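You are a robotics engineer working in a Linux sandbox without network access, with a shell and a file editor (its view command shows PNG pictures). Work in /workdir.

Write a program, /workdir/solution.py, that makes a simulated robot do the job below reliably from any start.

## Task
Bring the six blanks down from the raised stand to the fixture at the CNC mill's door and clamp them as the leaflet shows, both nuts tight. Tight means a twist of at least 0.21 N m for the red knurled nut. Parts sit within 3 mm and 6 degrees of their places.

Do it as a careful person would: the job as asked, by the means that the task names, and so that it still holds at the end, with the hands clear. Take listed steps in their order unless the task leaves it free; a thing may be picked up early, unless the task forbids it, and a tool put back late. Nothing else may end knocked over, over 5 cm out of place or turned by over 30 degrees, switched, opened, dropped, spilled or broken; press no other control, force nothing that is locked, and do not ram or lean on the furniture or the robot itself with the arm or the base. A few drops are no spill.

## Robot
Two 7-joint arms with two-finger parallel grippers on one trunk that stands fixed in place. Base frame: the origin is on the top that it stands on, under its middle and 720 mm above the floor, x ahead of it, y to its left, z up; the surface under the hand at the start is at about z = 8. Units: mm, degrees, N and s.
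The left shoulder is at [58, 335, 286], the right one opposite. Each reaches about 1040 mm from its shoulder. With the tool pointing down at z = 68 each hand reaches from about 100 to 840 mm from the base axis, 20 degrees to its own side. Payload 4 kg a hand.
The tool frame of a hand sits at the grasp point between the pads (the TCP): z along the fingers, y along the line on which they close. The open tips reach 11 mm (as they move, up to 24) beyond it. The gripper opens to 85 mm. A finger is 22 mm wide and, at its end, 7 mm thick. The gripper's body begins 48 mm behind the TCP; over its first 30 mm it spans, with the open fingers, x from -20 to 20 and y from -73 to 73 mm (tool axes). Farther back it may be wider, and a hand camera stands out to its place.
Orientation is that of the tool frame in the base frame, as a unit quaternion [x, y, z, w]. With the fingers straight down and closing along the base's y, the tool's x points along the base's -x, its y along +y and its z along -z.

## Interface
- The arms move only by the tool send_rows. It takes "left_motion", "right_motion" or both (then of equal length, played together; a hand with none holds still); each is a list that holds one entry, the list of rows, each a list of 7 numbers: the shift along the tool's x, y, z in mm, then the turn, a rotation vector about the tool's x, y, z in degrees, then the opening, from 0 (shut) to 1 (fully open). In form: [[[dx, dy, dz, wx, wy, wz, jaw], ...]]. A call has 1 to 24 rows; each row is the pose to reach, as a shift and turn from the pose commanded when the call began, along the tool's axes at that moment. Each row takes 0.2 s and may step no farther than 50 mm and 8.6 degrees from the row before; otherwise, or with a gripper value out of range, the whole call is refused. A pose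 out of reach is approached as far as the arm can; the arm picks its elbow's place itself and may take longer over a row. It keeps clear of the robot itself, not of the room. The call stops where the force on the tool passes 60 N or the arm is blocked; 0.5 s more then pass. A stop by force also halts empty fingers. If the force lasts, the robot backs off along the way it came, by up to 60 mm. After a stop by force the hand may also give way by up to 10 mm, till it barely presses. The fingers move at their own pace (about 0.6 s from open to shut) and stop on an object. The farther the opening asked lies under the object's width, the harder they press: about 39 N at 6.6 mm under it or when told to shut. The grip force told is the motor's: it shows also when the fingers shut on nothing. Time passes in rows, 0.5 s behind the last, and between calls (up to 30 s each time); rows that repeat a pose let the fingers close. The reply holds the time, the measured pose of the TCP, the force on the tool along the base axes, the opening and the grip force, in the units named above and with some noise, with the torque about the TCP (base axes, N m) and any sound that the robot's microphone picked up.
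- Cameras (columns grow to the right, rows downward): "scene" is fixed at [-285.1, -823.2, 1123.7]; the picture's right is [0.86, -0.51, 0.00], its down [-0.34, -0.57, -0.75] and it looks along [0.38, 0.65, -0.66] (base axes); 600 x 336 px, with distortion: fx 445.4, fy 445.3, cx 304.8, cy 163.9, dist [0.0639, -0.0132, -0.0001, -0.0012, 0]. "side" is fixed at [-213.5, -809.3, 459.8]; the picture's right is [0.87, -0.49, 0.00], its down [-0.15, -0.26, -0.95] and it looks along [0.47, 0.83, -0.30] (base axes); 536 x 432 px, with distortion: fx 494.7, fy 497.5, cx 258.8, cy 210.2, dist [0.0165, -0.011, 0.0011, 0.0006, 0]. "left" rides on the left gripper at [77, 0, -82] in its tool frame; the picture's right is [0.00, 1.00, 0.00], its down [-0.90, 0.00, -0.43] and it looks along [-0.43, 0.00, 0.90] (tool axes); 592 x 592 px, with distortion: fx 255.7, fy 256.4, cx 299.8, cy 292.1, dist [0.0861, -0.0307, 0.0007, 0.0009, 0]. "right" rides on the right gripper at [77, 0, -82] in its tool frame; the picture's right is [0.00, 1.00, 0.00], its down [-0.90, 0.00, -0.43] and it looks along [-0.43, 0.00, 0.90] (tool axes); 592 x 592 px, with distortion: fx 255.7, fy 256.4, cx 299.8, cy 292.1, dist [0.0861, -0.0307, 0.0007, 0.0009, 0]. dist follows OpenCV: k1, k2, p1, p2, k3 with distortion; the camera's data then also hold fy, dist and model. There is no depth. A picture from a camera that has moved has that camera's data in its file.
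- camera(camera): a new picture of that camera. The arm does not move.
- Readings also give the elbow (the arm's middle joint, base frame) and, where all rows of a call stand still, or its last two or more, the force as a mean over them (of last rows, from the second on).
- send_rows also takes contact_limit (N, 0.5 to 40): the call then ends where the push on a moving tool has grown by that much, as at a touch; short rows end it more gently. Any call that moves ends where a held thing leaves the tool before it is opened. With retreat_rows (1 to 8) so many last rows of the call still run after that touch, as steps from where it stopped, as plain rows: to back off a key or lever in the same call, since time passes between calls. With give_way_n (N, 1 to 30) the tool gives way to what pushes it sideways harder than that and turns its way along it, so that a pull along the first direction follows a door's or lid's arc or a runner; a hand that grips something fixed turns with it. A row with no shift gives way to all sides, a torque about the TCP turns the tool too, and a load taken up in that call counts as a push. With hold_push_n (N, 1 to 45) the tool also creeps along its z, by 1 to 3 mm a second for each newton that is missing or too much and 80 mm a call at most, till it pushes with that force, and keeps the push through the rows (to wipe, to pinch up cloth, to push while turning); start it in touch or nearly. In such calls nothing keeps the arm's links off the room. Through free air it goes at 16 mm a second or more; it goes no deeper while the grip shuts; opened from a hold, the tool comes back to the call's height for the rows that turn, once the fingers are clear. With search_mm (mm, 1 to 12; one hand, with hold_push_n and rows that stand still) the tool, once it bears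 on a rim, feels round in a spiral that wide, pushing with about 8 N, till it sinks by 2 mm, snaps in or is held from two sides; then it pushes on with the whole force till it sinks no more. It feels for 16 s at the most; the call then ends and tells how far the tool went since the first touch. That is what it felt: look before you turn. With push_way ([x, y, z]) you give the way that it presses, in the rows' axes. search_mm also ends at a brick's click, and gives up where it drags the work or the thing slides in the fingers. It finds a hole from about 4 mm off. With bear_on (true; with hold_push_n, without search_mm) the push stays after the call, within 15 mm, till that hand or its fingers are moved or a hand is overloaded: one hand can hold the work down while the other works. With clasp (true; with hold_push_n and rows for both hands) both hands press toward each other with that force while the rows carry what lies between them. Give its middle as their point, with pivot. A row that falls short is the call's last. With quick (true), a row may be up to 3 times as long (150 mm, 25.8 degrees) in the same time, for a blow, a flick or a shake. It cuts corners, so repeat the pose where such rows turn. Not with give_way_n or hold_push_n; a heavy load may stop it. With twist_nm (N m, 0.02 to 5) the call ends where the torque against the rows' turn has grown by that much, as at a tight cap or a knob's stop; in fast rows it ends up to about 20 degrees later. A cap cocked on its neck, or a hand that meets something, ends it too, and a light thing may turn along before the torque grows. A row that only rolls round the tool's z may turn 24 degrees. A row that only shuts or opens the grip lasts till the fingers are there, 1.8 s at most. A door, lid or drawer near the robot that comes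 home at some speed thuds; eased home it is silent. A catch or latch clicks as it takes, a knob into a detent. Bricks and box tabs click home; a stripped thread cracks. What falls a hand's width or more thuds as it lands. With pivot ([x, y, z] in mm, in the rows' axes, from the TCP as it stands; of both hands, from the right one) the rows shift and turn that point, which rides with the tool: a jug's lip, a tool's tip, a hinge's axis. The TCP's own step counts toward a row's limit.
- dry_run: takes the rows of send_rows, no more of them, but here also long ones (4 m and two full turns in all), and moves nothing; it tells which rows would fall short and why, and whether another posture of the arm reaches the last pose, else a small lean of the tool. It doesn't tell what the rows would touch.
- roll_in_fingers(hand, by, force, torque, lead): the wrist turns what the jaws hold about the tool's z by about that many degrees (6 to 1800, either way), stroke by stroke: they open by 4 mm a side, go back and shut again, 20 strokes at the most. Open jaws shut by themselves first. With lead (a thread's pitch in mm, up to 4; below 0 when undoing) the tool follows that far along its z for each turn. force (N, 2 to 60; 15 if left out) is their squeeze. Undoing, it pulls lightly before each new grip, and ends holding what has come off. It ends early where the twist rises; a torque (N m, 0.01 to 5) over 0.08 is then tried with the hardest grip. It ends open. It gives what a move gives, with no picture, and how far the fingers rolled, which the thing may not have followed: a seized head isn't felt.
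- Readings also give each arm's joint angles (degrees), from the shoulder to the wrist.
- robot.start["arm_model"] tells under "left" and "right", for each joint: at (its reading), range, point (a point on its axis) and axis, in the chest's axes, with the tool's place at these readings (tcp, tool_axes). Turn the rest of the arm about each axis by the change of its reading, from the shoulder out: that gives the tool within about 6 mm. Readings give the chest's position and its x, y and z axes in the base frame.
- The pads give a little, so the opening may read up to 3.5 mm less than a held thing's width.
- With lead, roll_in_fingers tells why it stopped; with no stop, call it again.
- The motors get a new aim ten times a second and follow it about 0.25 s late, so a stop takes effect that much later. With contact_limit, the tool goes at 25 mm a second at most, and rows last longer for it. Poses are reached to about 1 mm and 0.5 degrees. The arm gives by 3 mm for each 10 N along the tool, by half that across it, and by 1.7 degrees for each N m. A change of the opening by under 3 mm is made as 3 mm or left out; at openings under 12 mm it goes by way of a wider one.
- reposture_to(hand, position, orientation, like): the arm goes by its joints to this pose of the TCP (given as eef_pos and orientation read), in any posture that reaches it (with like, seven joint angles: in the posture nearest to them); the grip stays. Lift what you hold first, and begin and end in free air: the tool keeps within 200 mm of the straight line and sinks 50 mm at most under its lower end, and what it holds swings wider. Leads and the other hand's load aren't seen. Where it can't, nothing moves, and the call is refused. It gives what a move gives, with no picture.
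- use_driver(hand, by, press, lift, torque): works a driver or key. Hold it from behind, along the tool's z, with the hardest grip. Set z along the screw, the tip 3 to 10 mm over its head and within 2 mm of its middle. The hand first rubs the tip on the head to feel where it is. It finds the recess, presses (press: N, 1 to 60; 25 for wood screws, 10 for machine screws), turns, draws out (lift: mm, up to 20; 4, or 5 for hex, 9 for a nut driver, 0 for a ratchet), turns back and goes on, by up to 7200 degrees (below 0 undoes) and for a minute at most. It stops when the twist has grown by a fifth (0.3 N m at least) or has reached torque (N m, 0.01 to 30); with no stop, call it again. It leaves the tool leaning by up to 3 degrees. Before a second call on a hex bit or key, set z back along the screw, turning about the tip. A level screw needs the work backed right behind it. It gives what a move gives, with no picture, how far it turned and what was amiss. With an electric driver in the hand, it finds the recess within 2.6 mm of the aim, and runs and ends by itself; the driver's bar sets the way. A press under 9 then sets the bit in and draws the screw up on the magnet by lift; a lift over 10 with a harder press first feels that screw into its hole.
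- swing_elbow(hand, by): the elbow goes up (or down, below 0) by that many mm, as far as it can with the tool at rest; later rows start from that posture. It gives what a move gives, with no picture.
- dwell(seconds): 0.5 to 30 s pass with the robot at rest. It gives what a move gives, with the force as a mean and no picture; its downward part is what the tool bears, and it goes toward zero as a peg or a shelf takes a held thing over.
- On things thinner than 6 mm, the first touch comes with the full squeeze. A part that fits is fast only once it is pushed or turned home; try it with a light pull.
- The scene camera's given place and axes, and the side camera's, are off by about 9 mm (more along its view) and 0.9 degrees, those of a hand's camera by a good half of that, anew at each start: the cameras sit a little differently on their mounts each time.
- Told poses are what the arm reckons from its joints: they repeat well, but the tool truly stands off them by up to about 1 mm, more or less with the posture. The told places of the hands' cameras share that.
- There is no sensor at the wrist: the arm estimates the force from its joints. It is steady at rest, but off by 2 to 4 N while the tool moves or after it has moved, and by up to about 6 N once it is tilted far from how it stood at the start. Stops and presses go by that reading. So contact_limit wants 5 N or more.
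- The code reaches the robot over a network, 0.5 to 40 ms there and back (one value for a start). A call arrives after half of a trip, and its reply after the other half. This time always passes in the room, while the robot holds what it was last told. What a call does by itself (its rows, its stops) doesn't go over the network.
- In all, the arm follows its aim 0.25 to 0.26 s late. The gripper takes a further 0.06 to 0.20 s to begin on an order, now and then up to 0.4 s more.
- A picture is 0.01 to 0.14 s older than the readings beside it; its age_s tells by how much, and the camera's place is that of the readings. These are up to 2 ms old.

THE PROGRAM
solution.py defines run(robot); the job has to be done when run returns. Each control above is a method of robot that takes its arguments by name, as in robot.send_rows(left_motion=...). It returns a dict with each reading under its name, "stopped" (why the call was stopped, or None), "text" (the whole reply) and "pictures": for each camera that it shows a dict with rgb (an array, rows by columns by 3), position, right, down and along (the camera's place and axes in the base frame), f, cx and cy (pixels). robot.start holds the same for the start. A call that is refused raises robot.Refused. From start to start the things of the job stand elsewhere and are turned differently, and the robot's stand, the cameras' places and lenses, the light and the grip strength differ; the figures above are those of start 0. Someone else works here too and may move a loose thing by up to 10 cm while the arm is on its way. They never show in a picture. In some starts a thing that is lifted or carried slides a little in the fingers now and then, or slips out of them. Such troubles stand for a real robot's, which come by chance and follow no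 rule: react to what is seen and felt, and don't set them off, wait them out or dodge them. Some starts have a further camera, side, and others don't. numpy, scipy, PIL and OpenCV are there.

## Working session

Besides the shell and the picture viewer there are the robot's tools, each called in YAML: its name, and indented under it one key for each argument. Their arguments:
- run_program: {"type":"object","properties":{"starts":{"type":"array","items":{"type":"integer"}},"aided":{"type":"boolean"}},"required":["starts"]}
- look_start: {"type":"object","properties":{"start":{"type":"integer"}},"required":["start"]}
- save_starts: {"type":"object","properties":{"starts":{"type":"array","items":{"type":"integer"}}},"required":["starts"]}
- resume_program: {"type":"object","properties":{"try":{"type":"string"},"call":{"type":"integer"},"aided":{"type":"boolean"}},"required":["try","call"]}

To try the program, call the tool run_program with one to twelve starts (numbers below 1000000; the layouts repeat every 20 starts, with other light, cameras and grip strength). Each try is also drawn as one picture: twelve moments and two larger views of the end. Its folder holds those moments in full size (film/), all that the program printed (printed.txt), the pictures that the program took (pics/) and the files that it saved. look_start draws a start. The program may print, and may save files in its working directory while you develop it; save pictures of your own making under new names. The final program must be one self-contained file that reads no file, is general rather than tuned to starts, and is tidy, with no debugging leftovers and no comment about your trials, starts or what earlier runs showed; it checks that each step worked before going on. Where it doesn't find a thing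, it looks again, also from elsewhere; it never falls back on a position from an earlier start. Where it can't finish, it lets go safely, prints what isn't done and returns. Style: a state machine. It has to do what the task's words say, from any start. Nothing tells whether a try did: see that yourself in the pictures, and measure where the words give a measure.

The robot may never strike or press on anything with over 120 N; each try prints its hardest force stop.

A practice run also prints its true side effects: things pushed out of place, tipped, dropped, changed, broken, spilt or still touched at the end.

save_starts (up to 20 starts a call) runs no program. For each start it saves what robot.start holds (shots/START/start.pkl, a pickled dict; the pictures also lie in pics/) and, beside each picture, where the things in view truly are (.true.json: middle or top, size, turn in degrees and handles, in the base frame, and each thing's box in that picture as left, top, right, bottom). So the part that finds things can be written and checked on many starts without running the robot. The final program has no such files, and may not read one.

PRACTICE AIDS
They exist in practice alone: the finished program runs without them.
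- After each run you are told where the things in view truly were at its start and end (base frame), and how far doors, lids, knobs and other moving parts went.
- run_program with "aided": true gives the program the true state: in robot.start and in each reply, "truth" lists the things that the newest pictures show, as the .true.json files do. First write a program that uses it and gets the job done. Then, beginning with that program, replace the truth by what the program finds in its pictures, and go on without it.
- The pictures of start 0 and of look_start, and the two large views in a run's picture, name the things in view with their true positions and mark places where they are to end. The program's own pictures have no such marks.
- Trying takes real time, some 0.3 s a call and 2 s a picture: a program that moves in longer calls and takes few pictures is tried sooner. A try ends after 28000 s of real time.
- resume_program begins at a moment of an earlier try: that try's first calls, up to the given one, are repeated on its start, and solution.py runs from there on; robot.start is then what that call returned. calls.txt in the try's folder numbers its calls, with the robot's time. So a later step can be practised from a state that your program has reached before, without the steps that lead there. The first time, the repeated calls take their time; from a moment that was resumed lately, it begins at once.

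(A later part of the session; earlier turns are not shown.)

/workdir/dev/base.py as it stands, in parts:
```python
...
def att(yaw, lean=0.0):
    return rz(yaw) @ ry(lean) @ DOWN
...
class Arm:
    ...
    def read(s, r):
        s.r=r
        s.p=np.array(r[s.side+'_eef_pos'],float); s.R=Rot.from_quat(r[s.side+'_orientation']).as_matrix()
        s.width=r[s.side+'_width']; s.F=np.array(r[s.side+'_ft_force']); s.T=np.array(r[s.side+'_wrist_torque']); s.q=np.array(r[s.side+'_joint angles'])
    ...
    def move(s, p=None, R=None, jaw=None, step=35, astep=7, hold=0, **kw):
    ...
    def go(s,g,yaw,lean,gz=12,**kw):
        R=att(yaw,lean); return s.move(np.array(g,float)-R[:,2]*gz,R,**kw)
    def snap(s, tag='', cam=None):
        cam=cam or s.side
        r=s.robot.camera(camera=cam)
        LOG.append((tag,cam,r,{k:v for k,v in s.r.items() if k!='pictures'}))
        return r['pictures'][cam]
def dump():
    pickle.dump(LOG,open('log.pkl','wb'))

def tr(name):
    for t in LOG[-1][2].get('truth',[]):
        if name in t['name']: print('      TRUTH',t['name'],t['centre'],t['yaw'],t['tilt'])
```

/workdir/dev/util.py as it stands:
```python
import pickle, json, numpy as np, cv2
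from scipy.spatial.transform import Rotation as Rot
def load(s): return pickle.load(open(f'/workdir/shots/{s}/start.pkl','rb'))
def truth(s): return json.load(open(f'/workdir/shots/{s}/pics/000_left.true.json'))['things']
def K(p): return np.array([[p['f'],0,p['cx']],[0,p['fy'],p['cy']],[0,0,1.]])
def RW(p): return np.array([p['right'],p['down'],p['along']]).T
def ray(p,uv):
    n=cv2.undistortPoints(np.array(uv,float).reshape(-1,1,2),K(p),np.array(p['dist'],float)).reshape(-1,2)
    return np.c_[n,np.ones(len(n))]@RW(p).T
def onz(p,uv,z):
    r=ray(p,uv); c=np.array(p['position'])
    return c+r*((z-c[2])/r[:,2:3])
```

resume_program:
  try: "004_start16"
  call: 112
  aided: true

```text
start 16: the program ran to its end; ended at 181 s after 52 calls; force stops 0; side effects: none; picture: runs/005_start16/film.png
truly, at the start (base frame, mm): steel flange blank middle [204.0, 693.0, 111.0], turned -90.0 degrees; steel flange blank middle [204.0, 557.0, 111.0], turned -90.0 degrees; steel flange blank middle [276.0, 625.0, 111.0], turned -90.0 degrees; brass flange blank middle [204.0, 625.0, 111.0], turned -90.0 degrees; brass flange blank middle [276.0, 693.0, 111.0], turned -90.0 degrees; brass flange blank middle [276.0, 557.0, 111.0], turned -90.0 degrees; bell clamp middle [242.0, 162.0, 20.0], turned -55.0 degrees; bell clamp middle [317.0, 83.0, 20.0], turned -135.0 degrees; red knurled nut middle [167.0, 166.0, 10.0], turned -153.0 degrees; red knurled nut middle [232.0, -25.0, 10.0], turned 71.0 degrees; bench mill door middle [408.0, 648.0, 229.0], slid to 305.0 (shut 0.0, open 305.0); leaflet middle [509.0, -185.0, 133.0], turned -103.0 degrees
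truly, at the end (base frame, mm): steel flange blank middle [195.0, 385.0, 78.0], turned -114.0 degrees; steel flange blank middle [248.0, 416.0, 78.0], turned -85.0 degrees; steel flange blank middle [195.0, 447.0, 78.0], turned -85.0 degrees; brass flange blank middle [195.0, 253.0, 78.0], turned -160.0 degrees; brass flange blank middle [249.0, 284.0, 78.0], turned -125.0 degrees; brass flange blank middle [195.0, 315.0, 78.0], turned -155.0 degrees; bell clamp middle [212.0, 417.0, 93.0], turned -54.0 degrees; bell clamp middle [213.0, 285.0, 93.0], turned -135.0 degrees; red knurled nut middle [87.0, 178.0, 10.0], turned -147.0 degrees; red knurled nut middle [232.0, -25.0, 10.0], turned 71.0 degrees; bench mill door middle [408.0, 648.0, 229.0], slid to 305.0 (shut 0.0, open 305.0)
truly, parts that move: bench mill door slides from 0 (shut) to 305 (open) mm: 305 at the start, 305 to 305 on the way, 305 at the end
68.3 n=5 p=[166.9 165.4 182.4] err=[-0.1 -0.6  0.4] ea=[0.16 0.   0.16] F=[-1.6  0.5  1. ] T=[ 0.12 -0.13 -0.11] w=50.1 g=0.0 q=[87.3 33.1 15.7 85.6 -9.6 62.5 20.4] stop=None
right t=169.6 n=4 p=[166.7 165.2  81.3] err=[-0.3 -0.8 -0.7] ea=[-0.   -0.    0.16] F=[-1.7  0.7 -1.1] T=[-0.06 -0.25 -0.04] w=50.1 g=0.1 q=[ 85.5  41.1  12.7  92.2 -11.3  48.   21.8] stop=None
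right t=171.0 n=4 p=[166.8 166.   28.4] err=[-0.2  0.  -0.6] ea=[-0.   -0.    0.16] F=[-1.6  0.5  0.4] T=[ 0.12 -0.23  0.04] w=50.1 g=0.1 q=[ 85.2  46.4  12.2  93.8 -13.5  41.3  23.6] stop=None
right t=172.5 n=2 p=[166.8 166.1  28.4] err=[-0.2  0.1 -0.6] ea=[0.16 0.   0.16] F=[-1.7  0.6  0.5] T=[ 0.11 -0.23  0.04] w=0.0 g=16.8 q=[ 85.2  46.3  12.2  93.8 -13.5  41.2  23.6] stop=None
      TRUTH red knurled nut [87.0, 178.0, 10.0] -147.0 0
      TRUTH red knurled nut [232.0, -25.0, 10.0] 71.0 0
right t=174.2 n=5 p=[166.6 166.  176.3] err=[-0.4  0.   0.3] ea=[0.16 0.   0.16] F=[-1.1  0.4  0.5] T=[-0.05 -0.22  0.01] w=0.0 g=17.6 q=[87.1 33.6 15.2 86.  -9.6 61.6 20.4] stop=None
right t=175.5 n=4 p=[212.7 283.6 175.7] err=[-0.3 -0.4 -0.3] ea=[-0.08  0.08  0.16] F=[-2.   0.4  0.4] T=[-0.12 -0.42 -0.04] w=0.0 g=17.1 q=[ 81.1  50.9  13.6  51.8 -10.8  78.5  19.8] stop=None
right t=176.5 n=2 p=[212.4 283.1 157.6] err=[-0.6 -0.9 -0.4] ea=[0.16 0.   0.16] F=[-0.4  0.1  0.2] T=[-0.04 -0.11  0.01] w=0.0 g=16.6 q=[ 82.1  51.4  15.3  54.3 -12.4  75.5  20.8] stop=None
      TRUTH red knurled nut [87.0, 178.0, 10.0] -147.0 0
      TRUTH red knurled nut [232.0, -25.0, 10.0] 71.0 0
right t=179.0 n=11 p=[212.3 283.4 146.2] err=[-0.7 -0.6 10.2] ea=[-0.    0.16  0.16] F=[-1.2  0.4  0.3] T=[-0.08 -0.13  0.11] w=0.0 g=16.5 q=[ 82.   52.   14.9  55.3 -12.3  74.1  20.8] stop=stopped in row 10 (right hand): the force on the tool changed by as much as was asked; the commanded pose now lies on the row's line, as far along as the tool got
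   TEXT ["stopped in row 10 (right hand): the force on the tool changed by as much as was asked; the commanded pose now lies on the row's line, as far along as the tool got"]
      TRUTH red knurled nut [87.0, 178.0, 10.0] -147.0 0
      TRUTH red knurled nut [232.0, -25.0, 10.0] 71.0 0
181.1 [212.5 283.5 146.2] [-1.   0.9 -0.5] [-0.07 -0.13  0.11] 0.0 [ 82.   52.   14.9  55.3 -12.3  74.   20.8] ['fingers rolled: 0.0', 'strokes: 0', 'stopped: the jaws are shut, and hold nothing']
      TRUTH red knurled nut [87.0, 178.0, 10.0] -147.0 0
      TRUTH red knurled nut [232.0, -25.0, 10.0] 71.0 0
```

```bash
cd /workdir/runs/005_start16; grep -v "TEXT \[.stopped" printed.txt | sed 's/stop=stopped.*/STOP/; s/stop=None//' | cut -c1-200 | head -30; cd ../../dev; python3 -c "
from util import *
for f in ('004','005'):
  last=None
  for tag,cam,r,rd in pickle.load(open(f'../runs/{f}_start16/log.pkl','rb')):
    n=[t['centre'] for t in r['truth'] if 'nut' in t['name']]
    if n!=last: print(f,tag,rd['t'],rd['right_eef_pos'],n)
    last=n
"; tail -18 ../runs/005_start16/calls.txt | tr '\n' ';'; ls ../runs/005_start16/pics | grep png | tr '\n' ' '
```

```text
right t=127.7 n=7 p=[230.2 149.8 291.5] err=[ 0.2 -0.2 -0.5] ea=[-0.  0. -0.] F=[-1.2 -0.6  0.6] T=[ 0.06 -0.27 -0.06] w=85.1 g=0.1 q=[ 66.4  28.6  -6.8  71.6   3.4  79.9 107.1] 
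right t=130.1 n=9 p=[241.2 198.3 242. ] err=[-0.14 -0.1   0.18] ea=[-0.14  0.19  0.03] F=[-0.7 -1.  -1.8] T=[ 0.17 -0.13 -0.02] w=85.1 g=0.1 q=[66.  33.5  0.1 73.1 -9.8 69.4 67.3] 
right t=132.3 n=8 p=[219.  284.7 210.6] err=[-0.56 -0.25 -0.28] ea=[ 0.11  0.2  -0.02] F=[-1.7 -0.3 -0.6] T=[ 0.12 -0.41 -0.19] w=85.1 g=0.0 q=[ 79.7  33.   11.3  85.5 -19.4  38.9  26.1] 
right t=133.8 n=5 p=[241.4 157.1 182. ] err=[-0.6  -0.8   0.72] ea=[ 0.2  -0.03  0.16] F=[-2.2  0.4 -0.8] T=[-0.11 -0.23 -0.08] w=50.4 g=0.1 q=[ 69.7  24.6   7.4 104.1 -21.   35.   42.3] 
right t=135.2 n=4 p=[241.6 157.9  95.7] err=[-0.4   0.   -0.58] ea=[ 0.12 -0.11  0.15] F=[-0.3  0.4  0.3] T=[-0.14 -0.13 -0.15] w=50.1 g=0.1 q=[ 64.9  33.5   0.6 109.2 -25.5  20.9  48.4] 
right t=136.6 n=4 p=[241.4 155.8  50.1] err=[-0.6  -0.73 -0.94] ea=[-0.05 -0.12  0.23] F=[-1.3  0.6  0.4] T=[-0.15 -0.28 -0.15] w=50.1 g=0.0 q=[ 61.4  39.1  -4.2 111.1 -26.9  13.2  51.2] 
right t=137.9 n=2 p=[241.5 156.4  50.9] err=[-0.5  -0.13 -0.14] ea=[ 0.12 -0.11  0.15] F=[-1.9  0.8  1. ] T=[-0.17 -0.4  -0.2 ] w=23.5 g=21.0 q=[ 61.4  39.   -4.2 111.1 -26.8  13.2  51.2] 
      TRUTH bell clamp [241.0, 162.0, 20.0] -54.0 0
      TRUTH bell clamp [317.0, 83.0, 20.0] -135.0 0
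right t=139.3 n=4 p=[241.7 156.  189.5] err=[-0.3  -0.53 -0.54] ea=[ 0.03 -0.04  0.24] F=[-1.4  1.4 -1.9] T=[-0.14 -0.31 -0.17] w=23.5 g=20.7 q=[ 69.9  23.9   7.8 103.4 -20.4  36.6  41.6] 
right t=141.6 n=8 p=[212.4 409.8 189.4] err=[-0.6  -0.73 -0.64] ea=[ 0.03 -0.01  0.08] F=[-0.4 -0.2 -3.7] T=[ 0.07 -0.16 -0.1 ] w=23.5 g=20.9 q=[ 80.4  54.3  11.9  45.4 -16.7  62.1  20.5] 
right t=142.5 n=2 p=[212.6 410.2 177.9] err=[-0.4  -0.33 -0.14] ea=[ 0.11 -0.09  0.07] F=[-0.8  0.  -3.3] T=[ 0.09 -0.16 -0.1 ] w=23.5 g=20.6 q=[ 80.4  54.8  11.7  46.6 -16.7  60.4  20.7] 
      TRUTH bell clamp [212.0, 416.0, 147.0] -54.0 0
      TRUTH bell clamp [317.0, 83.0, 20.0] -135.0 0
right t=146.1 n=15 p=[212.4 411.  123.9] err=[-0.6   0.47  4.86] ea=[ 0.2  -0.03  0.16] F=[-2.3 -1.1  3.7] T=[-0.02 -0.31 -0.11] w=23.5 g=20.6 q=[ 81.   57.3  12.4  51.6 -19.1  53.1  23.1] 
      TRUTH bell clamp [212.0, 417.0, 93.0] -54.0 0
      TRUTH bell clamp [317.0, 83.0, 20.0] -135.0 0
right t=147.7 n=2 p=[212.5 410.9 124. ] err=[-0.5   0.37  4.96] ea=[ 0.03 -0.01  0.08] F=[-2.2  0.7 -1. ] T=[ 0.03 -0.38 -0.14] w=28.3 g=0.0 q=[ 81.   57.4  12.4  51.2 -18.9  53.6  22.9] 
right t=149.0 n=4 p=[212.9 410.2 190.3] err=[-0.1  -0.33  0.26] ea=[-0.05 -0.09  0.07] F=[-1.6 -0.1 -1.6] T=[ 0.05 -0.37 -0.11] w=28.3 g=0.0 q=[ 80.7  54.4  12.8  45.1 -17.5  62.4  20.8] 
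      TRUTH bell clamp [212.0, 417.0, 93.0] -54.0 0
      TRUTH bell clamp [317.0, 83.0, 20.0] -135.0 0
right t=151.8 n=11 p=[316.3  78.7 181. ] err=[-0.7  -0.2  -0.28] ea=[ 0.11 -0.09  0.07] F=[-1.1 -0.9  0. ] T=[ 0.07 -0.21 -0.19] w=50.4 g=0.1 q=[ 53.5  21.9   5.2 108.8 -25.6  36.7  60.2] 
right t=153.2 n=4 p=[316.6  78.9  95.9] err=[-0.4   0.   -0.38] ea=[ 0.03 -0.01  0.08] F=[-2.3 -0.8 -1.1] T=[ 0.15 -0.39 -0.18] w=50.4 g=0.1 q=[ 47.9  31.4  -2.3 114.1 -32.   22.2  68.9] 
right t=154.5 n=4 p=[316.5  77.9  50.9] err=[-0.5   0.37 -0.14] ea=[-0.05 -0.09  0.07] F=[-0.7  1.4  0. ] T=[-0.24 -0.1   0.04] w=50.4 g=0.1 q=[ 43.5  37.5  -8.3 115.8 -34.4  13.9  73.2] 
right t=155.8 n=2 p=[316.2  77.6  50.7] err=[-0.8   0.07 -0.34] ea=[ 0.03 -0.01  0.08] F=[-0.7  1.8 -0.7] T=[-0.24 -0.05  0.05] w=23.2 g=21.1 q=[ 43.6  37.5  -8.3 115.8 -34.3  14.   73.1] 
      TRUTH bell clamp [212.0, 417.0, 93.0] -54.0 0
      TRUTH bell clamp [316.0, 83.0, 20.0] -135.0 0
right t=157.2 n=4 p=[316.3  76.8 189.9] err=[-0.7  -0.73 -0.14] ea=[-0.05 -0.09  0.07] F=[-2.   0.6 -2.1] T=[-0.07 -0.2  -0.21] w=23.2 g=20.4 q=[ 53.4  20.9   5.3 108.1 -24.5  38.3  59.1] 
right t=159.3 n=7 p=[212.3 278.3 189.4] err=[-0.7  -0.23 -0.64] ea=[ 0.03 -0.01  0.08] F=[-1.1  0.9 -1.6] T=[-0.21 -0.32 -0.02] w=23.2 g=20.8 q=[ 78.9  35.9   9.9  82.2 -17.2  44.4  28.8] 
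right t=160.2 n=2 p=[212.6 278.6 178.2] err=[-0.4   0.07  0.16] ea=[ 0.03 -0.01  0.08] F=[-1.5  0.3 -1.6] T=[-0.08 -0.42 -0.03] w=23.2 g=20.8 q=[ 78.6  36.7   9.5  83.  -17.5  42.7  29.2] 
004 cal 4.6 [239.9, -29.9, 312.1] [[167.0, 166.0, 10.0], [232.0, -25.0, 10.0]]
005 cal 127.7 [230.2, 149.8, 291.5] [[167.0, 166.0, 10.0], [232.0, -25.0, 10.0]]
005 grip 172.5 [166.8, 166.1, 28.4] [[87.0, 178.0, 10.0], [232.0, -25.0, 10.0]]
147 163.8 s camera;148 165.4 s send_rows;149 166.7 s send_rows;150 166.7 s camera;151 168.3 s send_rows;152 169.6 s send_rows;153 169.6 s camera;154 171.0 s send_rows;155 172.5 s send_rows;156 172.5 s camera;157 174.2 s send_rows;158 175.5 s send_rows;159 176.5 s send_rows;160 176.5 s camera;161 179.0 s send_rows;162 179.0 s camera;163 181.1 s roll_in_fingers;164 181.1 s camera;136_right.png 138_right.png 140_right.png 142_right.png 145_right.png 148_right.png 153_right.png 155_right.png 158_right.png 161_right.png 163_right.png 166_right.png 171_right.png 173_right.png 176_right.png 180_right.png 183_right.png 187_right.png 190_right.png 192_right.png 
```

```bash
cd /workdir/dev && cat > ex4.py <<'EOF'
def run(robot):
    L,R=Arm(robot,'left'),Arm(robot,'right')
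    studs=[np.array([213,416.]),np.array([213,284.])]
    try:
        c=(232,-25); p=studs[1]; t=0; psi=-90
        R.go([*p,170],psi,t)
        R.go([*c,170],psi,t,jaw=50/85,hold=1)
        R.go([*c,70],psi,t,hold=1); R.snap('pre')
        R.go([*c,13],psi,t,step=15,gz=16)
        R.move(jaw=0,hold=1); R.snap('grip'); tr('nut')
        R.go([*c,160],psi,t,gz=16)
        R.go([*p,160],psi,t,gz=16); 
        R.go([*p,142],psi,t,gz=16,hold=1); R.snap('over'); tr('nut')
        R.go([*p,125],psi,t,gz=16,step=2,contact_limit=12); R.snap('in'); tr('nut')
        for k in range(12):
            r=robot.roll_in_fingers(hand='right',by=360,force=20,torque=0.35,lead=1.25)
            R.read(r); print(r['t'],R.p,R.F,R.T,R.width,R.q,[l for l in r['text'].split('\n') if not l.startswith(('t:','left_','right_','chest'))])
            R.snap('roll'); tr('nut')
            if r['stopped']: break
    finally: dump()
EOF
cat base.py ex4.py > ../solution.py
```

```text
(no output)
```

resume_program:
  try: "005_start16"
  call: 164
  aided: true

```text
start 16: the program ran to its end; ended at 400 s after 27 calls; force stops 0; side effects: none; picture: runs/006_start16/film.png
truly, at the start (base frame, mm): steel flange blank middle [204.0, 693.0, 111.0], turned -90.0 degrees; steel flange blank middle [204.0, 557.0, 111.0], turned -90.0 degrees; steel flange blank middle [276.0, 625.0, 111.0], turned -90.0 degrees; brass flange blank middle [204.0, 625.0, 111.0], turned -90.0 degrees; brass flange blank middle [276.0, 693.0, 111.0], turned -90.0 degrees; brass flange blank middle [276.0, 557.0, 111.0], turned -90.0 degrees; bell clamp middle [242.0, 162.0, 20.0], turned -55.0 degrees; bell clamp middle [317.0, 83.0, 20.0], turned -135.0 degrees; red knurled nut middle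 [167.0, 166.0, 10.0], turned -153.0 degrees; red knurled nut middle [232.0, -25.0, 10.0], turned 71.0 degrees; bench mill door middle [408.0, 648.0, 229.0], slid to 305.0 (shut 0.0, open 305.0); leaflet middle [509.0, -185.0, 133.0], turned -103.0 degrees
truly, at the end (base frame, mm): steel flange blank middle [195.0, 385.0, 78.0], turned -114.0 degrees; steel flange blank middle [248.0, 416.0, 78.0], turned -85.0 degrees; steel flange blank middle [195.0, 447.0, 78.0], turned -85.0 degrees; brass flange blank middle [195.0, 253.0, 78.0], turned -160.0 degrees; brass flange blank middle [249.0, 284.0, 78.0], turned -125.0 degrees; brass flange blank middle [195.0, 315.0, 78.0], turned -155.0 degrees; bell clamp middle [212.0, 417.0, 93.0], turned -54.0 degrees; bell clamp middle [213.0, 285.0, 93.0], turned -135.0 degrees; red knurled nut middle [87.0, 178.0, 10.0], turned -147.0 degrees; red knurled nut middle [213.0, 284.0, 123.0], turned 44.0 degrees; bench mill door middle [408.0, 648.0, 229.0], slid to 305.0 (shut 0.0, open 305.0)
truly, parts that move: bench mill door slides from 0 (shut) to 305 (open) mm: 305 at the start, 305 to 305 on the way, 305 at the end
0.05 -0.2   0.03] w=29.1 g=21.1 q=[ 82.   52.2  15.1  54.1 -12.3  75.2  20.6] stop=stopped in row 9 (right hand): the force on the tool changed by as much as was asked; the commanded pose now lies on the row's line, as far along as the tool got
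   TEXT ["stopped in row 9 (right hand): the force on the tool changed by as much as was asked; the commanded pose now lies on the row's line, as far along as the tool got"]
      TRUTH red knurled nut [87.0, 178.0, 10.0] -147.0 0
      TRUTH red knurled nut [213.0, 284.0, 130.0] 73.0 0
217.7 [212.8 284.2 149.3] [-1.5 -0.6 -0.8] [ 0.11 -0.21  0.1 ] 44.5 [  88.5   53.8   32.2   55.2  -26.4   77.1 -151.6] ['fingers rolled: 360.0', 'strokes: 3']
      TRUTH red knurled nut [87.0, 178.0, 10.0] -147.0 0
      TRUTH red knurled nut [213.0, 284.0, 129.0] 74.0 0
249.7 [213.1 284.6 147.7] [-0.3  1.   0.7] [-0.18  0.   -0.08] 44.5 [  85.6   52.9   24.4   55.1  -20.1   75.5 -154.9] ['fingers rolled: 360.0', 'strokes: 3']
      TRUTH red knurled nut [87.0, 178.0, 10.0] -147.0 0
      TRUTH red knurled nut [213.0, 284.0, 128.0] 74.0 0
281.1 [213.1 284.1 146.9] [-2.1  0.   0. ] [-0.03 -0.37 -0.06] 44.5 [  85.2   52.5   23.1   55.8  -19.1   74.6 -155.5] ['fingers rolled: 360.0', 'strokes: 3']
      TRUTH red knurled nut [87.0, 178.0, 10.0] -147.0 0
      TRUTH red knurled nut [213.0, 284.0, 127.0] 75.0 0
313.1 [212.8 284.6 146. ] [-0.5  0.8 -0.1] [-0.11 -0.19 -0.1 ] 44.5 [  85.2   52.4   22.7   56.   -18.4   74.1 -155.8] ['fingers rolled: 360.0', 'strokes: 3']
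      TRUTH red knurled nut [87.0, 178.0, 10.0] -147.0 0
      TRUTH red knurled nut [213.0, 284.0, 125.0] 75.0 0
344.8 [212.7 283.6 144.8] [-0.8 -0.1  0.1] [ 0.09 -0.11 -0.07] 44.5 [  85.4   52.4   22.6   56.2  -17.9   74.  -156. ] ['fingers rolled: 360.0', 'strokes: 3']
      TRUTH red knurled nut [87.0, 178.0, 10.0] -147.0 0
      TRUTH red knurled nut [213.0, 284.0, 124.0] 75.0 0
376.5 [212.7 283.8 144.3] [-0.3  0.5 -0.8] [ 0.06 -0.08  0.02] 44.5 [  85.2   52.6   22.2   55.8  -17.6   74.3 -156. ] ['fingers rolled: 360.0', 'strokes: 3']
      TRUTH red knurled nut [87.0, 178.0, 10.0] -147.0 0
      TRUTH red knurled nut [213.0, 284.0, 123.0] 75.0 0
399.5 [213.1 283.8 144.5] [-1.7  1.7  0.6] [-0.25 -0.27 -0.06] 44.5 [ 67.4  54.1 -22.4  54.2  19.2  74.9  31.1] ['fingers rolled: 27.0', 'strokes: 2', 'stopped: the twist at the wrist rose to the torque asked for']
      TRUTH red knurled nut [87.0, 178.0, 10.0] -147.0 0
      TRUTH red knurled nut [213.0, 284.0, 123.0] 44.0 0
```

```bash
cd /workdir/dev && tail -1 ../runs/006_start16/calls.txt; cat > ex5.py <<'EOF'
def run(robot):
    L,R=Arm(robot,'left'),Arm(robot,'right')
    studs=[np.array([213,416.]),np.array([213,284.])]
    try:
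        c=(87,178); p=studs[0]; t=20; psi=-75
        R.move(R.p+[0,0,60])
        R.go([200,200,190],psi,t)
        R.go([*c,170],psi,t,jaw=50/85,hold=1)
        R.go([*c,70],psi,t,hold=1); R.snap('pre')
        R.go([*c,14.5],psi,t,step=15,gz=16)
        R.move(jaw=0,hold=1); R.snap('grip'); tr('nut')
        R.go([*c,160],psi,t,gz=16)
        R.go([213,200,160],psi,t,gz=16)
        R.go([*p,160],-50,t,gz=16); 
        rows=[]
        for a in range(-60,-190,-10):
            Rr=att(a,t); rows.append([*map(float,R.cR.T@(np.array([*p,160])-Rr[:,2]*16-R.cp)),*map(float,Rot.from_matrix(R.cR.T@Rr).as_rotvec(degrees=True)),0])
        d=robot.dry_run(right_motion=[rows]); print({k:v for k,v in d.items() if k!='truth'})
        d=robot.dry_run(right_motion=[rows[:2]]); print({k:v for k,v in d.items() if k!='truth'})
        psi=-50
        R.go([*p,142],psi,t,gz=16,hold=1); R.snap('over'); tr('nut')
        R.go([*p,133],psi,t,gz=16,step=2,hold=2); R.snap('in'); tr('nut')
        z=133
        for k in range(34):
            z-=1.25*80/360
            R.go([*p,z],-130,t,gz=16,astep=8.2,hold=2)
            tz=R.T[2]
            if k<3 or k%4==0 or k>24: R.snap('s'); tr('nut')
            R.move(jaw=38/85)
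            R.go([*p,z],-50,t,gz=16,astep=8.2)
            R.move(jaw=0)
    finally: dump()
EOF
cat base.py ex5.py > ../solution.py
```

```text
191 399.5 s camera
```

resume_program:
  try: "006_start16"
  call: 191
  aided: true

```text
start 16: the program ran to its end; ended at 683 s after 171 calls; force stops 0; side effects: mill nut is still touched; picture: runs/007_start16/film.png
truly, at the start (base frame, mm): steel flange blank middle [204.0, 693.0, 111.0], turned -90.0 degrees; steel flange blank middle [204.0, 557.0, 111.0], turned -90.0 degrees; steel flange blank middle [276.0, 625.0, 111.0], turned -90.0 degrees; brass flange blank middle [204.0, 625.0, 111.0], turned -90.0 degrees; brass flange blank middle [276.0, 693.0, 111.0], turned -90.0 degrees; brass flange blank middle [276.0, 557.0, 111.0], turned -90.0 degrees; bell clamp middle [242.0, 162.0, 20.0], turned -55.0 degrees; bell clamp middle [317.0, 83.0, 20.0], turned -135.0 degrees; red knurled nut middle [167.0, 166.0, 10.0], turned -153.0 degrees; red knurled nut middle [232.0, -25.0, 10.0], turned 71.0 degrees; bench mill door middle [408.0, 648.0, 229.0], slid to 305.0 (shut 0.0, open 305.0); leaflet middle [509.0, -185.0, 133.0], turned -103.0 degrees
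truly, at the end (base frame, mm): steel flange blank middle [195.0, 385.0, 78.0], turned -114.0 degrees; steel flange blank middle [248.0, 416.0, 78.0], turned -85.0 degrees; steel flange blank middle [195.0, 447.0, 78.0], turned -85.0 degrees; brass flange blank middle [195.0, 253.0, 78.0], turned -160.0 degrees; brass flange blank middle [249.0, 284.0, 78.0], turned -125.0 degrees; brass flange blank middle [195.0, 315.0, 78.0], turned -155.0 degrees; bell clamp middle [212.0, 417.0, 93.0], turned -54.0 degrees; bell clamp middle [213.0, 285.0, 93.0], turned -135.0 degrees; red knurled nut middle [213.0, 416.0, 123.0], turned -156.0 degrees; red knurled nut middle [213.0, 284.0, 123.0], turned 44.0 degrees; bench mill door middle [408.0, 648.0, 229.0], slid to 305.0 (shut 0.0, open 305.0)
truly, parts that move: bench mill door slides from 0 (shut) to 305 (open) mm: 305 at the start, 305 to 305 on the way, 305 at the end
rled nut [213.0, 416.0, 123.0] -155.0 0
      TRUTH red knurled nut [213.0, 284.0, 123.0] 44.0 0
right t=663.2 n=1 p=[207.1 411.2 141.2] err=[-2.38 -0.61  2.05] ea=[ 0.14 -0.4   4.39] F=[-1.3 -0.2 -0.8] T=[ 0.06 -0.29 -0.14] w=38.1 g=0.1 q=[ 81.5  57.8  -2.9  46.8  14.2  58.2 -33.9] stop=None
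right t=665.7 n=10 p=[214.5 411.5 140.7] err=[-2.02 -0.31  1.55] ea=[ 0.14 -0.23  4.58] F=[-0.4  0.2  0.9] T=[ 0.01 -0.13 -0.19] w=38.1 g=0.1 q=[ 65.4  70.2 -33.3  24.1  14.3  78.3  58.1] stop=None
right t=666.8 n=1 p=[216.  412.6 141.9] err=[-0.52  0.79  2.75] ea=[ 0.27 -0.39  4.28] F=[ 1.   4.1 -0.7] T=[ 0.24 -0.16 -0.34] w=29.7 g=20.5 q=[ 65.4  70.2 -33.2  23.7  14.3  78.3  58.1] stop=None
right t=669.8 n=12 p=[208.5 410.2 141.5] err=[-0.98 -1.61  2.63] ea=[ 0.28 -0.21  4.54] F=[ 0.5 -4.2  0.7] T=[ 0.22 -0.23  0.07] w=30.0 g=21.1 q=[ 81.5  57.4  -2.6  47.5  13.7  57.6 -33.5] stop=None
      TRUTH red knurled nut [213.0, 416.0, 123.0] -156.0 0
      TRUTH red knurled nut [213.0, 284.0, 123.0] 44.0 0
right t=671.2 n=1 p=[207.5 410.8 141.3] err=[-1.98 -1.01  2.43] ea=[ 0.28 -0.21  4.54] F=[-1.5 -1.6  0.3] T=[ 0.23 -0.23  0.  ] w=38.1 g=0.1 q=[ 81.6  57.6  -2.5  47.2  13.7  57.7 -33.5] stop=None
right t=674.0 n=10 p=[214.3 410.7 140.5] err=[-2.22 -1.11  1.63] ea=[ 0.25 -0.    4.55] F=[-1.2 -0.8 -0.2] T=[ 0.15 -0.36 -0.29] w=38.1 g=0.1 q=[ 65.2  69.9 -32.9  24.9  13.8  77.7  58.2] stop=None
right t=674.9 n=1 p=[216.4 412.4 141.3] err=[-0.12  0.59  2.43] ea=[ 0.49 -0.24  4.38] F=[ 0.7  0.6 -0.5] T=[ 0.19 -0.41 -0.27] w=29.7 g=20.7 q=[ 65.2  70.  -32.9  24.5  13.8  77.6  58.2] stop=None
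right t=677.9 n=12 p=[208.7 410.3 141.3] err=[-0.78 -1.51  2.71] ea=[ 0.2  -0.39  4.76] F=[ 1.  -2.2  0.4] T=[ 0.22 -0.25  0.07] w=30.0 g=20.7 q=[ 81.1  57.6  -3.9  47.4  15.2  57.8 -34. ] stop=None
      TRUTH red knurled nut [213.0, 416.0, 123.0] -156.0 0
      TRUTH red knurled nut [213.0, 284.0, 123.0] 44.0 0
right t=679.3 n=1 p=[207.3 410.6 140.8] err=[-2.18 -1.21  2.21] ea=[0.21 0.11 4.83] F=[-2.  -0.2  0.5] T=[-0.05 -0.28 -0.15] w=38.1 g=0.0 q=[ 80.9  57.7  -4.2  47.1  14.9  58.  -33.8] stop=None
right t=682.1 n=10 p=[214.4 411.1 139.8] err=[-2.12 -0.71  1.21] ea=[0.22 0.11 4.83] F=[-2.2 -0.2 -0.7] T=[ 0.28 -0.28 -0.19] w=38.1 g=0.0 q=[ 65.1  70.4 -34.2  24.1  15.   78.3  58.2] stop=None
right t=683.2 n=1 p=[216.5 412.3 141.3] err=[-0.02  0.49  2.71] ea=[ 0.45 -0.1   4.51] F=[-0.4  4.4 -0.3] T=[ 0.19 -0.32 -0.29] w=29.7 g=21.3 q=[ 65.2  70.3 -34.1  23.9  15.   78.2  58.2] stop=None
```

```bash
cd /workdir/runs/007_start16; grep -v "284.0, 123" printed.txt | sed 's/stop=stopped.*/STOP/; s/stop=None//' | cut -c1-700 | sed -n '4,30p'; grep -E "n=12|TRUTH.*416|TEXT" printed.txt | sed 's/q=.*//; s/right //' | cut -c1-170 | tail -52
```

```text
right t=404.7 n=4 p=[ 88.2 174.3  81.1] err=[ 0.14  0.26 -0.18] ea=[ 0.22 -0.01  0.18] F=[-1.8  0.9 -1. ] T=[-0.09 -0.36 -0.22] w=50.4 g=0.0 q=[ 67.8  35.8 -19.8 112.7  14.7  14.7   9.4] 
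right t=406.1 n=4 p=[ 89.  172.6  28.9] err=[ 0.58 -0.11 -0.64] ea=[0.19 0.15 0.21] F=[-1.1 -0.3  0.8] T=[ 0.11 -0.19 -0.17] w=50.4 g=0.0 q=[ 71.1  41.9 -15.  114.5  16.2   6.2   8.5] 
right t=407.4 n=2 p=[ 89.  172.7  28.6] err=[ 0.58 -0.01 -0.94] ea=[ 0.22 -0.01  0.18] F=[-1.3  0.3  0.2] T=[-0.01 -0.22 -0.16] w=29.1 g=20.9 q=[ 71.2  42.  -14.9 114.5  16.2   6.2   8.5] 
      TRUTH red knurled nut [88.0, 178.0, 10.0] -149.0 0
right t=409.1 n=5 p=[ 88.8 172.1 174.9] err=[ 0.38 -0.61 -0.14] ea=[ 0.22 -0.01  0.18] F=[-2.1 -0.5 -2.4] T=[ 0.19 -0.35 -0.28] w=29.1 g=20.5 q=[ 61.4  26.3 -28.  107.1  10.1  30.5  12.4] 
right t=410.6 n=4 p=[214.6 194.3 174.6] err=[ 0.18 -0.41 -0.44] ea=[ 0.22 -0.01  0.18] F=[-2.8  0.1 -0.3] T=[ 0.01 -0.41 -0.22] w=29.1 g=21.2 q=[ 45.7  33.5 -31.6  96.3   9.   37.6  28.5] 
right t=412.7 n=7 p=[216.7 411.9 175.1] err=[0.18 0.09 0.06] ea=[ 0.1   0.04 -0.01] F=[-1.1  0.2 -0.6] T=[ 0.05 -0.39 -0.24] w=29.1 g=20.5 q=[ 65.8  68.1 -33.6  22.2  15.   80.7  52.9] 
{'stopped': None, 'text': 'right hand would fall short: row 8, 9, 10, 11, 12, 13 (row 8: the arm would meet the other arm; short by 1.0 mm and 10.0 degrees; no clear posture reaches the last pose from here; it does with the tool turned by [20.0, 21.0, 7.0] degrees about the base axes)', 'right hand would fall short': 'row 8, 9, 10, 11, 12, 13 (row 8: the arm would meet the other arm; short by 1.0 mm and 10.0 degrees; no clear posture reaches the last pose from here; it does with the tool turned by [20.0, 21.0, 7.0] degrees about the base axes)', 'pictures': {}}
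{'stopped': None, 'text': 'every row is in reach', 'every row is in reach': '', 'pictures': {}}
right t=413.7 n=2 p=[216.2 412.  157.7] err=[-0.32  0.19  0.66] ea=[ 0.15  0.14 -0.  ] F=[-1.2  1.  -0.2] T=[-0.02 -0.28 -0.23] w=29.1 g=20.7 q=[ 65.   68.2 -33.6  25.7  15.   77.3  52.8] 
      TRUTH red knurled nut [213.0, 416.0, 139.0] -124.0 0
right t=415.6 n=7 p=[216.5 411.8 149. ] err=[-0.02 -0.01  0.96] ea=[ 0.25  0.1  -0.02] F=[0.8 0.5 2.9] T=[-0.13 -0.05 -0.05] w=29.1 g=21.0 q=[ 64.7  68.4 -33.5  27.1  15.   75.9  52.9] 
      TRUTH red knurled nut [213.0, 416.0, 130.0] -124.0 0
right t=418.2 n=12 p=[209.8 411.8 149. ] err=[ 0.32 -0.01  1.24] ea=[-0.04 -0.11  4.62] F=[ 0.5  1.2 -0.6] T=[ 0.17 -0.27 -0.09] w=29.1 g=20.8 q=[ 80.8  57.7  -4.3  45.5  14.9  59.7 -33.5] 
   TEXT ['right hand out of reach, approached as far as the arm can: row 10 (row 10: the arm would meet the other arm; short by 0.0 mm and 5.0 degrees)']
      TRUTH red knurled nut [213.0, 416.0, 130.0] 160.0 0
right t=419.2 n=1 p=[209.3 411.6 148. ] err=[-0.18 -0.21  0.24] ea=[-0.04 -0.11  4.62] F=[-0.5  0.4 -0.9] T=[ 0.1  -0.26  0.  ] w=38.4 g=0.0 q=[ 80.8  57.7  -4.2  45.7  15.   59.6 -33.5] 
right t=421.7 n=10 p=[216.1 412.  148.4] err=[-0.42  0.19  0.64] ea=[ 0.37 -0.33  4.65] F=[-0.9 -1.   1.5] T=[ 0.11 -0.25 -0.25] w=38.4 g=0.0 q=[ 65.4  70.  -33.7  23.1  14.6  79.1  58.3] 
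right t=422.6 n=1 p=[216.4 412.3 148.3] err=[-0.12  0.49  0.54] ea=[ 0.37 -0.33  4.65] F=[-0.5 -1.1  1.9] T=[ 0.17 -0.29 -0.25] w=30.0 g=20.8 q=[ 65.5  70.1 -33.7  22.8  14.6  79.3  58.3] 
right t=425.6 n=12 p=[209.8 411.9 147.9] err=[0.32 0.09 0.42] ea=[ 0.37 -0.19  4.71] F=[ 0.7  1.7 -0.5] T=[ 0.13 -0.34 -0.14] w=30.0 g=20.9 q=[ 81.   57.5  -3.5  46.3  14.3  58.8 -33.3] 
      TRUTH red knurled nut [213.0, 416.0, 130.0] 80.0 0
right t=427.1 n=1 p=[209.2 411.7 148.8] err=[-0.28 -0.11  1.32] ea=[ 0.37 -0.19  4.71] F=[-1.3  1.1  0.1] T=[-0.15 -0.23 -0.16] w=38.1 g=0.2 q=[ 81.1  57.4  -3.5  46.3  14.3  58.8 -33.3] 
right t=429.6 n=10 p=[216.9 412.4 148.5] err=[0.38 0.59 1.02] ea=[0.22 0.11 4.83] F=[-0.5 -0.2 -0.1] T=[ 0.11 -0.12 -0.15] w=38.1 g=0.0 q=[ 65.8  70.6 -33.1  21.2  13.9  80.5  58.8] 
right t=430.5 n=1 p=[216.4 412.6 147.6] err=[-0.12  0.79  0.12] ea=[0.22 0.11 4.83] F=[-0.3  0.8 -0.2] T=[ 0.11 -0.19 -0.07] w=29.7 g=20.8 q=[ 65.8  70.7 -33.1  21.4  13.9  80.3  58.8] 
right t=433.4 n=12 p=[209.8 412.2 147.3] err=[0.32 0.39 0.1 ] ea=[ 0.07 -0.33  4.65] F=[ 1.7  3.3 -1. ] T=[-0.18 -0.26 -0.15] w=29.7 g=20.7 q=[ 80.7  57.8  -4.7  45.7  15.8  59.4 -34. ] 
      TRUTH red knurled nut [213.0, 416.0, 130.0] 0.0 0
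right t=434.6 n=1 p=[209.3 411.9 147.9] err=[-0.18  0.09  0.7 ] ea=[ 0.22 -0.13  4.7 ] F=[-1.7  0.3 -0.6] T=[-0.14 -0.38 -0.11] w=38.1 g=0.0 q=[ 80.6  57.6  -4.8  46.   15.7  59.1 -34. ] 
   TEXT ['hand out of reach, approached as far as the arm can: row 10 (row 10: the arm would meet the other arm; short by 0.0 mm and 5.0 degrees)']
      TRUTH red knurled nut [213.0, 416.0, 130.0] 160.0 0
t=425.6 n=12 p=[209.8 411.9 147.9] err=[0.32 0.09 0.42] ea=[ 0.37 -0.19  4.71] F=[ 0.7  1.7 -0.5] T=[ 0.13 -0.34 -0.14] w=30.0 g=20.9 
      TRUTH red knurled nut [213.0, 416.0, 130.0] 80.0 0
t=433.4 n=12 p=[209.8 412.2 147.3] err=[0.32 0.39 0.1 ] ea=[ 0.07 -0.33  4.65] F=[ 1.7  3.3 -1. ] T=[-0.18 -0.26 -0.15] w=29.7 g=20.7 
      TRUTH red knurled nut [213.0, 416.0, 130.0] 0.0 0
t=441.4 n=12 p=[209.5 411.6 147.6] err=[ 0.02 -0.21  0.68] ea=[ 0.32 -0.34  4.68] F=[ 1.5  0.7 -1.1] T=[ 0.19 -0.25 -0.06] w=28.8 g=20.6 
t=448.9 n=12 p=[209.8 412.2 147.3] err=[0.32 0.39 0.65] ea=[ 0.38 -0.43  4.57] F=[1.9 2.6 1.5] T=[-0.24 -0.06 -0.02] w=30.0 g=20.7 
      TRUTH red knurled nut [213.0, 416.0, 129.0] -160.0 0
t=456.5 n=12 p=[209.7 411.7 147.8] err=[ 0.22 -0.11  1.43] ea=[ 0.26 -0.22  4.64] F=[ 0.1  2.  -1.4] T=[ 0.03 -0.41 -0.13] w=29.7 g=21.0 
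t=464.5 n=12 p=[209.9 412.  147.1] err=[0.42 0.19 1.01] ea=[ 0.14 -0.4   4.39] F=[1.8 1.3 0.2] T=[ 0.07 -0.12 -0.08] w=28.8 g=21.0 
t=472.0 n=12 p=[210.  411.9 147.3] err=[0.52 0.09 1.49] ea=[ 0.28 -0.21  4.54] F=[1.4 2.2 0.2] T=[ 0.06 -0.22 -0.1 ] w=29.7 g=20.8 
t=479.8 n=12 p=[209.8 411.9 146.1] err=[0.32 0.09 0.56] ea=[ 0.3  -0.34  4.78] F=[ 1.1  1.6 -1.2] T=[ 0.21 -0.26 -0.25] w=30.0 g=20.7 
      TRUTH red knurled nut [213.0, 416.0, 128.0] -120.0 0
t=487.9 n=12 p=[210.1 412.2 146.3] err=[0.62 0.39 1.04] ea=[ 0.53 -0.48  4.58] F=[ 1.4  5.1 -0.3] T=[-0.06 -0.43 -0.12] w=28.8 g=20.9 
t=495.9 n=12 p=[209.7 411.7 146. ] err=[ 0.22 -0.11  1.02] ea=[ 0.28 -0.21  4.54] F=[0.4 2.  0.6] T=[-0.13 -0.3  -0.09] w=29.7 g=20.9 
t=504.1 n=12 p=[210.1 412.4 146. ] err=[0.62 0.59 1.3 ] ea=[ 0.55 -0.21  4.46] F=[ 1.   4.3 -0.6] T=[ 0.01 -0.41 -0.16] w=29.7 g=20.7 
t=512.7 n=12 p=[209.6 411.7 146.1] err=[ 0.12 -0.11  1.68] ea=[ 0.33 -0.31  4.53] F=[ 1.6  0.7 -0.2] T=[ 0.22 -0.22 -0.08] w=28.8 g=20.5 
      TRUTH red knurled nut [213.0, 416.0, 127.0] -80.0 0
t=520.3 n=12 p=[210.2 412.1 145.5] err=[0.72 0.29 1.35] ea=[ 0.43 -0.26  4.55] F=[1.7 2.3 0.5] T=[ 0.34 -0.31  0.02] w=30.0 g=21.1 
t=528.0 n=12 p=[210.1 412.  145.2] err=[0.62 0.19 1.33] ea=[ 0.66 -0.4   4.34] F=[ 2.5  2.8 -0.4] T=[ 0.29 -0.25 -0.04] w=29.7 g=20.9 
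t=536.2 n=12 p=[210.2 412.2 145.3] err=[0.72 0.39 1.71] ea=[ 0.7  -0.26  4.47] F=[2.6 3.3 0.1] T=[ 0.05 -0.28  0.03] w=28.8 g=20.3 
t=544.3 n=12 p=[209.9 412.2 145.2] err=[0.42 0.39 1.89] ea=[ 0.52 -0.32  4.18] F=[ 1.9  2.  -0.3] T=[ 0.36 -0.4   0.03] w=29.7 g=20.7 
      TRUTH red knurled nut [213.0, 416.0, 126.0] -41.0 0
t=552.4 n=12 p=[209.9 411.8 144.7] err=[ 0.42 -0.01  1.66] ea=[ 0.53 -0.21  4.56] F=[-0.1  0.1 -0.9] T=[ 0.31 -0.63 -0.16] w=30.0 g=21.1 
t=560.3 n=12 p=[210.4 412.5 144.6] err=[0.92 0.69 1.84] ea=[ 0.54 -0.46  4.43] F=[ 1.6  3.4 -0.1] T=[ 0.27 -0.5  -0.1 ] w=28.8 g=20.8 
t=568.0 n=12 p=[209.9 412.  143.6] err=[0.42 0.19 1.12] ea=[ 0.7  -0.26  4.47] F=[ 1.1  2.7 -1.6] T=[ 0.22 -0.69 -0.2 ] w=29.7 g=21.4 
t=576.0 n=12 p=[209.9 412.2 143.7] err=[0.42 0.39 1.5 ] ea=[ 0.49 -0.38  4.59] F=[ 1.4  2.9 -0.1] T=[ 0.29 -0.31 -0.1 ] w=30.0 g=20.9 
      TRUTH red knurled nut [213.0, 416.0, 125.0] -2.0 0
t=583.7 n=12 p=[210.  412.2 143.9] err=[0.52 0.39 1.98] ea=[ 0.53 -0.21  4.56] F=[ 2.2  2.7 -1.3] T=[ 0.38 -0.12 -0.05] w=28.8 g=20.8 
t=591.7 n=12 p=[210.1 412.2 143.3] err=[0.62 0.39 1.65] ea=[ 0.8  -0.48  4.5 ] F=[2.3 2.4 0.6] T=[ 0.27 -0.13  0.05] w=29.7 g=20.2 
t=599.3 n=12 p=[209.9 411.9 143. ] err=[0.42 0.09 1.63] ea=[ 0.38 -0.16  4.55] F=[2.2 3.2 0.9] T=[ 0.07 -0.36 -0.17] w=30.0 g=20.9 
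t=607.5 n=12 p=[209.9 411.9 143.1] err=[0.42 0.09 2.01] ea=[ 0.43 -0.26  4.55] F=[2.  3.1 0. ] T=[ 0.09 -0.26 -0.16] w=29.1 g=20.7 
      TRUTH red knurled nut [213.0, 416.0, 124.0] 39.0 0
t=615.3 n=12 p=[210.2 412.2 143. ] err=[0.72 0.39 2.19] ea=[ 0.33 -0.31  4.53] F=[ 1.6  3.5 -1.3] T=[ 0.35 -0.28 -0.1 ] w=29.7 g=20.9 
      TRUTH red knurled nut [213.0, 416.0, 123.0] -43.0 0
t=623.4 n=12 p=[209.7 411.7 142.4] err=[ 0.22 -0.11  1.86] ea=[ 0.44 -0.28  4.6 ] F=[0.8 4.2 0.2] T=[-0.03 -0.39 -0.16] w=29.7 g=20.7 
      TRUTH red knurled nut [213.0, 416.0, 123.0] -118.0 0
t=630.9 n=12 p=[208.7 410.4 142.4] err=[-0.78 -1.41  2.14] ea=[ 0.18 -0.17  5.05] F=[ 2.8 -0.9 -0.5] T=[ 0.2  -0.01  0.09] w=30.0 g=21.3 
      TRUTH red knurled nut [213.0, 416.0, 123.0] -154.0 0
t=638.5 n=12 p=[208.9 410.6 141.6] err=[-0.58 -1.21  1.62] ea=[ 0.07 -0.33  4.65] F=[ 2.1  1.1 -0.2] T=[ 0.12 -0.17  0.01] w=30.0 g=20.7 
      TRUTH red knurled nut [213.0, 416.0, 123.0] -154.0 0
t=646.0 n=12 p=[208.8 410.5 142.5] err=[-0.68 -1.31  2.8 ] ea=[ 0.57 -0.34  4.71] F=[ 1.4  0.5 -0.6] T=[ 0.04 -0.14 -0.05] w=30.0 g=20.4 
      TRUTH red knurled nut [213.0, 416.0, 123.0] -155.0 0
t=654.1 n=12 p=[208.7 410.6 142.1] err=[-0.78 -1.21  2.68] ea=[ 0.07 -0.33  4.65] F=[ 1.9  0.4 -1.1] T=[ 0.07 -0.11 -0.12] w=30.0 g=20.7 
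      TRUTH red knurled nut [213.0, 416.0, 123.0] -155.0 0
t=662.2 n=12 p=[208.5 409.9 141.3] err=[-0.98 -1.91  2.15] ea=[ 0.14 -0.32  4.92] F=[ 1.4 -1.9 -0.5] T=[ 0.18 -0.35 -0.05] w=30.0 g=20.6 
      TRUTH red knurled nut [213.0, 416.0, 123.0] -155.0 0
t=669.8 n=12 p=[208.5 410.2 141.5] err=[-0.98 -1.61  2.63] ea=[ 0.28 -0.21  4.54] F=[ 0.5 -4.2  0.7] T=[ 0.22 -0.23  0.07] w=30.0 g=21.1 
      TRUTH red knurled nut [213.0, 416.0, 123.0] -156.0 0
t=677.9 n=12 p=[208.7 410.3 141.3] err=[-0.78 -1.51  2.71] ea=[ 0.2  -0.39  4.76] F=[ 1.  -2.2  0.4] T=[ 0.22 -0.25  0.07] w=30.0 g=20.7 
      TRUTH red knurled nut [213.0, 416.0, 123.0] -156.0 0
```

```bash
cd /workdir/dev && grep -n " 62[0-9]\." ../runs/007_start16/calls.txt; cat > ex6.py <<'EOF'
def run(robot):
    import io,contextlib
    L,R=Arm(robot,'left'),Arm(robot,'right')
    p=np.array([213.3,416.3]); t=20; z=127.3
    def yaw(): return np.degrees(np.arctan2(-R.R[0,1],R.R[1,1]))
    def q(tag,f):
        with contextlib.redirect_stdout(io.StringIO()): r=f()
        R.read(r)
        if r['stopped']: R.cp,R.cR=R.p.copy(),R.R.copy()
        n=[(x['yaw'],x['centre'][2]) for x in r.get('truth',[]) if 'nut' in x['name'] and x['centre'][1]>400]
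        print(tag,r['t'],round(yaw(),1),R.T,R.F,R.width,r['right_grip_force'],n,(r['stopped'] or '')[:75],[l for l in r['text'].split('\n') if not l.startswith(('t:','left','right','chest','stopped'))])
    R.snap('x')
    for a in range(-46,-100,-3):
        q('step',lambda:R.go([*p,z],a,t,gz=16,jaw=0))
    q('dwell',lambda:robot.dwell(seconds=1)); q('dwell',lambda:robot.dwell(seconds=1))
    for tw in (0.25,0.35,0.45,0.55,0.7):
        q('open',lambda:R.move(jaw=38/85))
        q('back',lambda:R.go([*p,z],-55,t,gz=16))
        q('shut',lambda:R.move(jaw=0))
        q(f'tw{tw}',lambda:R.go([*p,z],-100,t,gz=16,astep=2,twist_nm=tw))
    q('open',lambda:R.move(jaw=38/85))
    for tw in (0.1,0.15,0.2,0.25,0.3):
        q('back',lambda:R.go([*p,z],-55,t,gz=16))
        q(f'air{tw}',lambda:R.go([*p,z],-120,t,gz=16,astep=3,twist_nm=tw))
    R.snap('x');tr('nut')
EOF
cat base.py ex6.py > ../solution.py
```

```text
322:322 620.4 s send_rows
323:323 623.4 s send_rows
324:324 623.4 s camera
325:325 624.3 s send_rows
326:326 626.9 s send_rows
327:327 628.0 s send_rows
```

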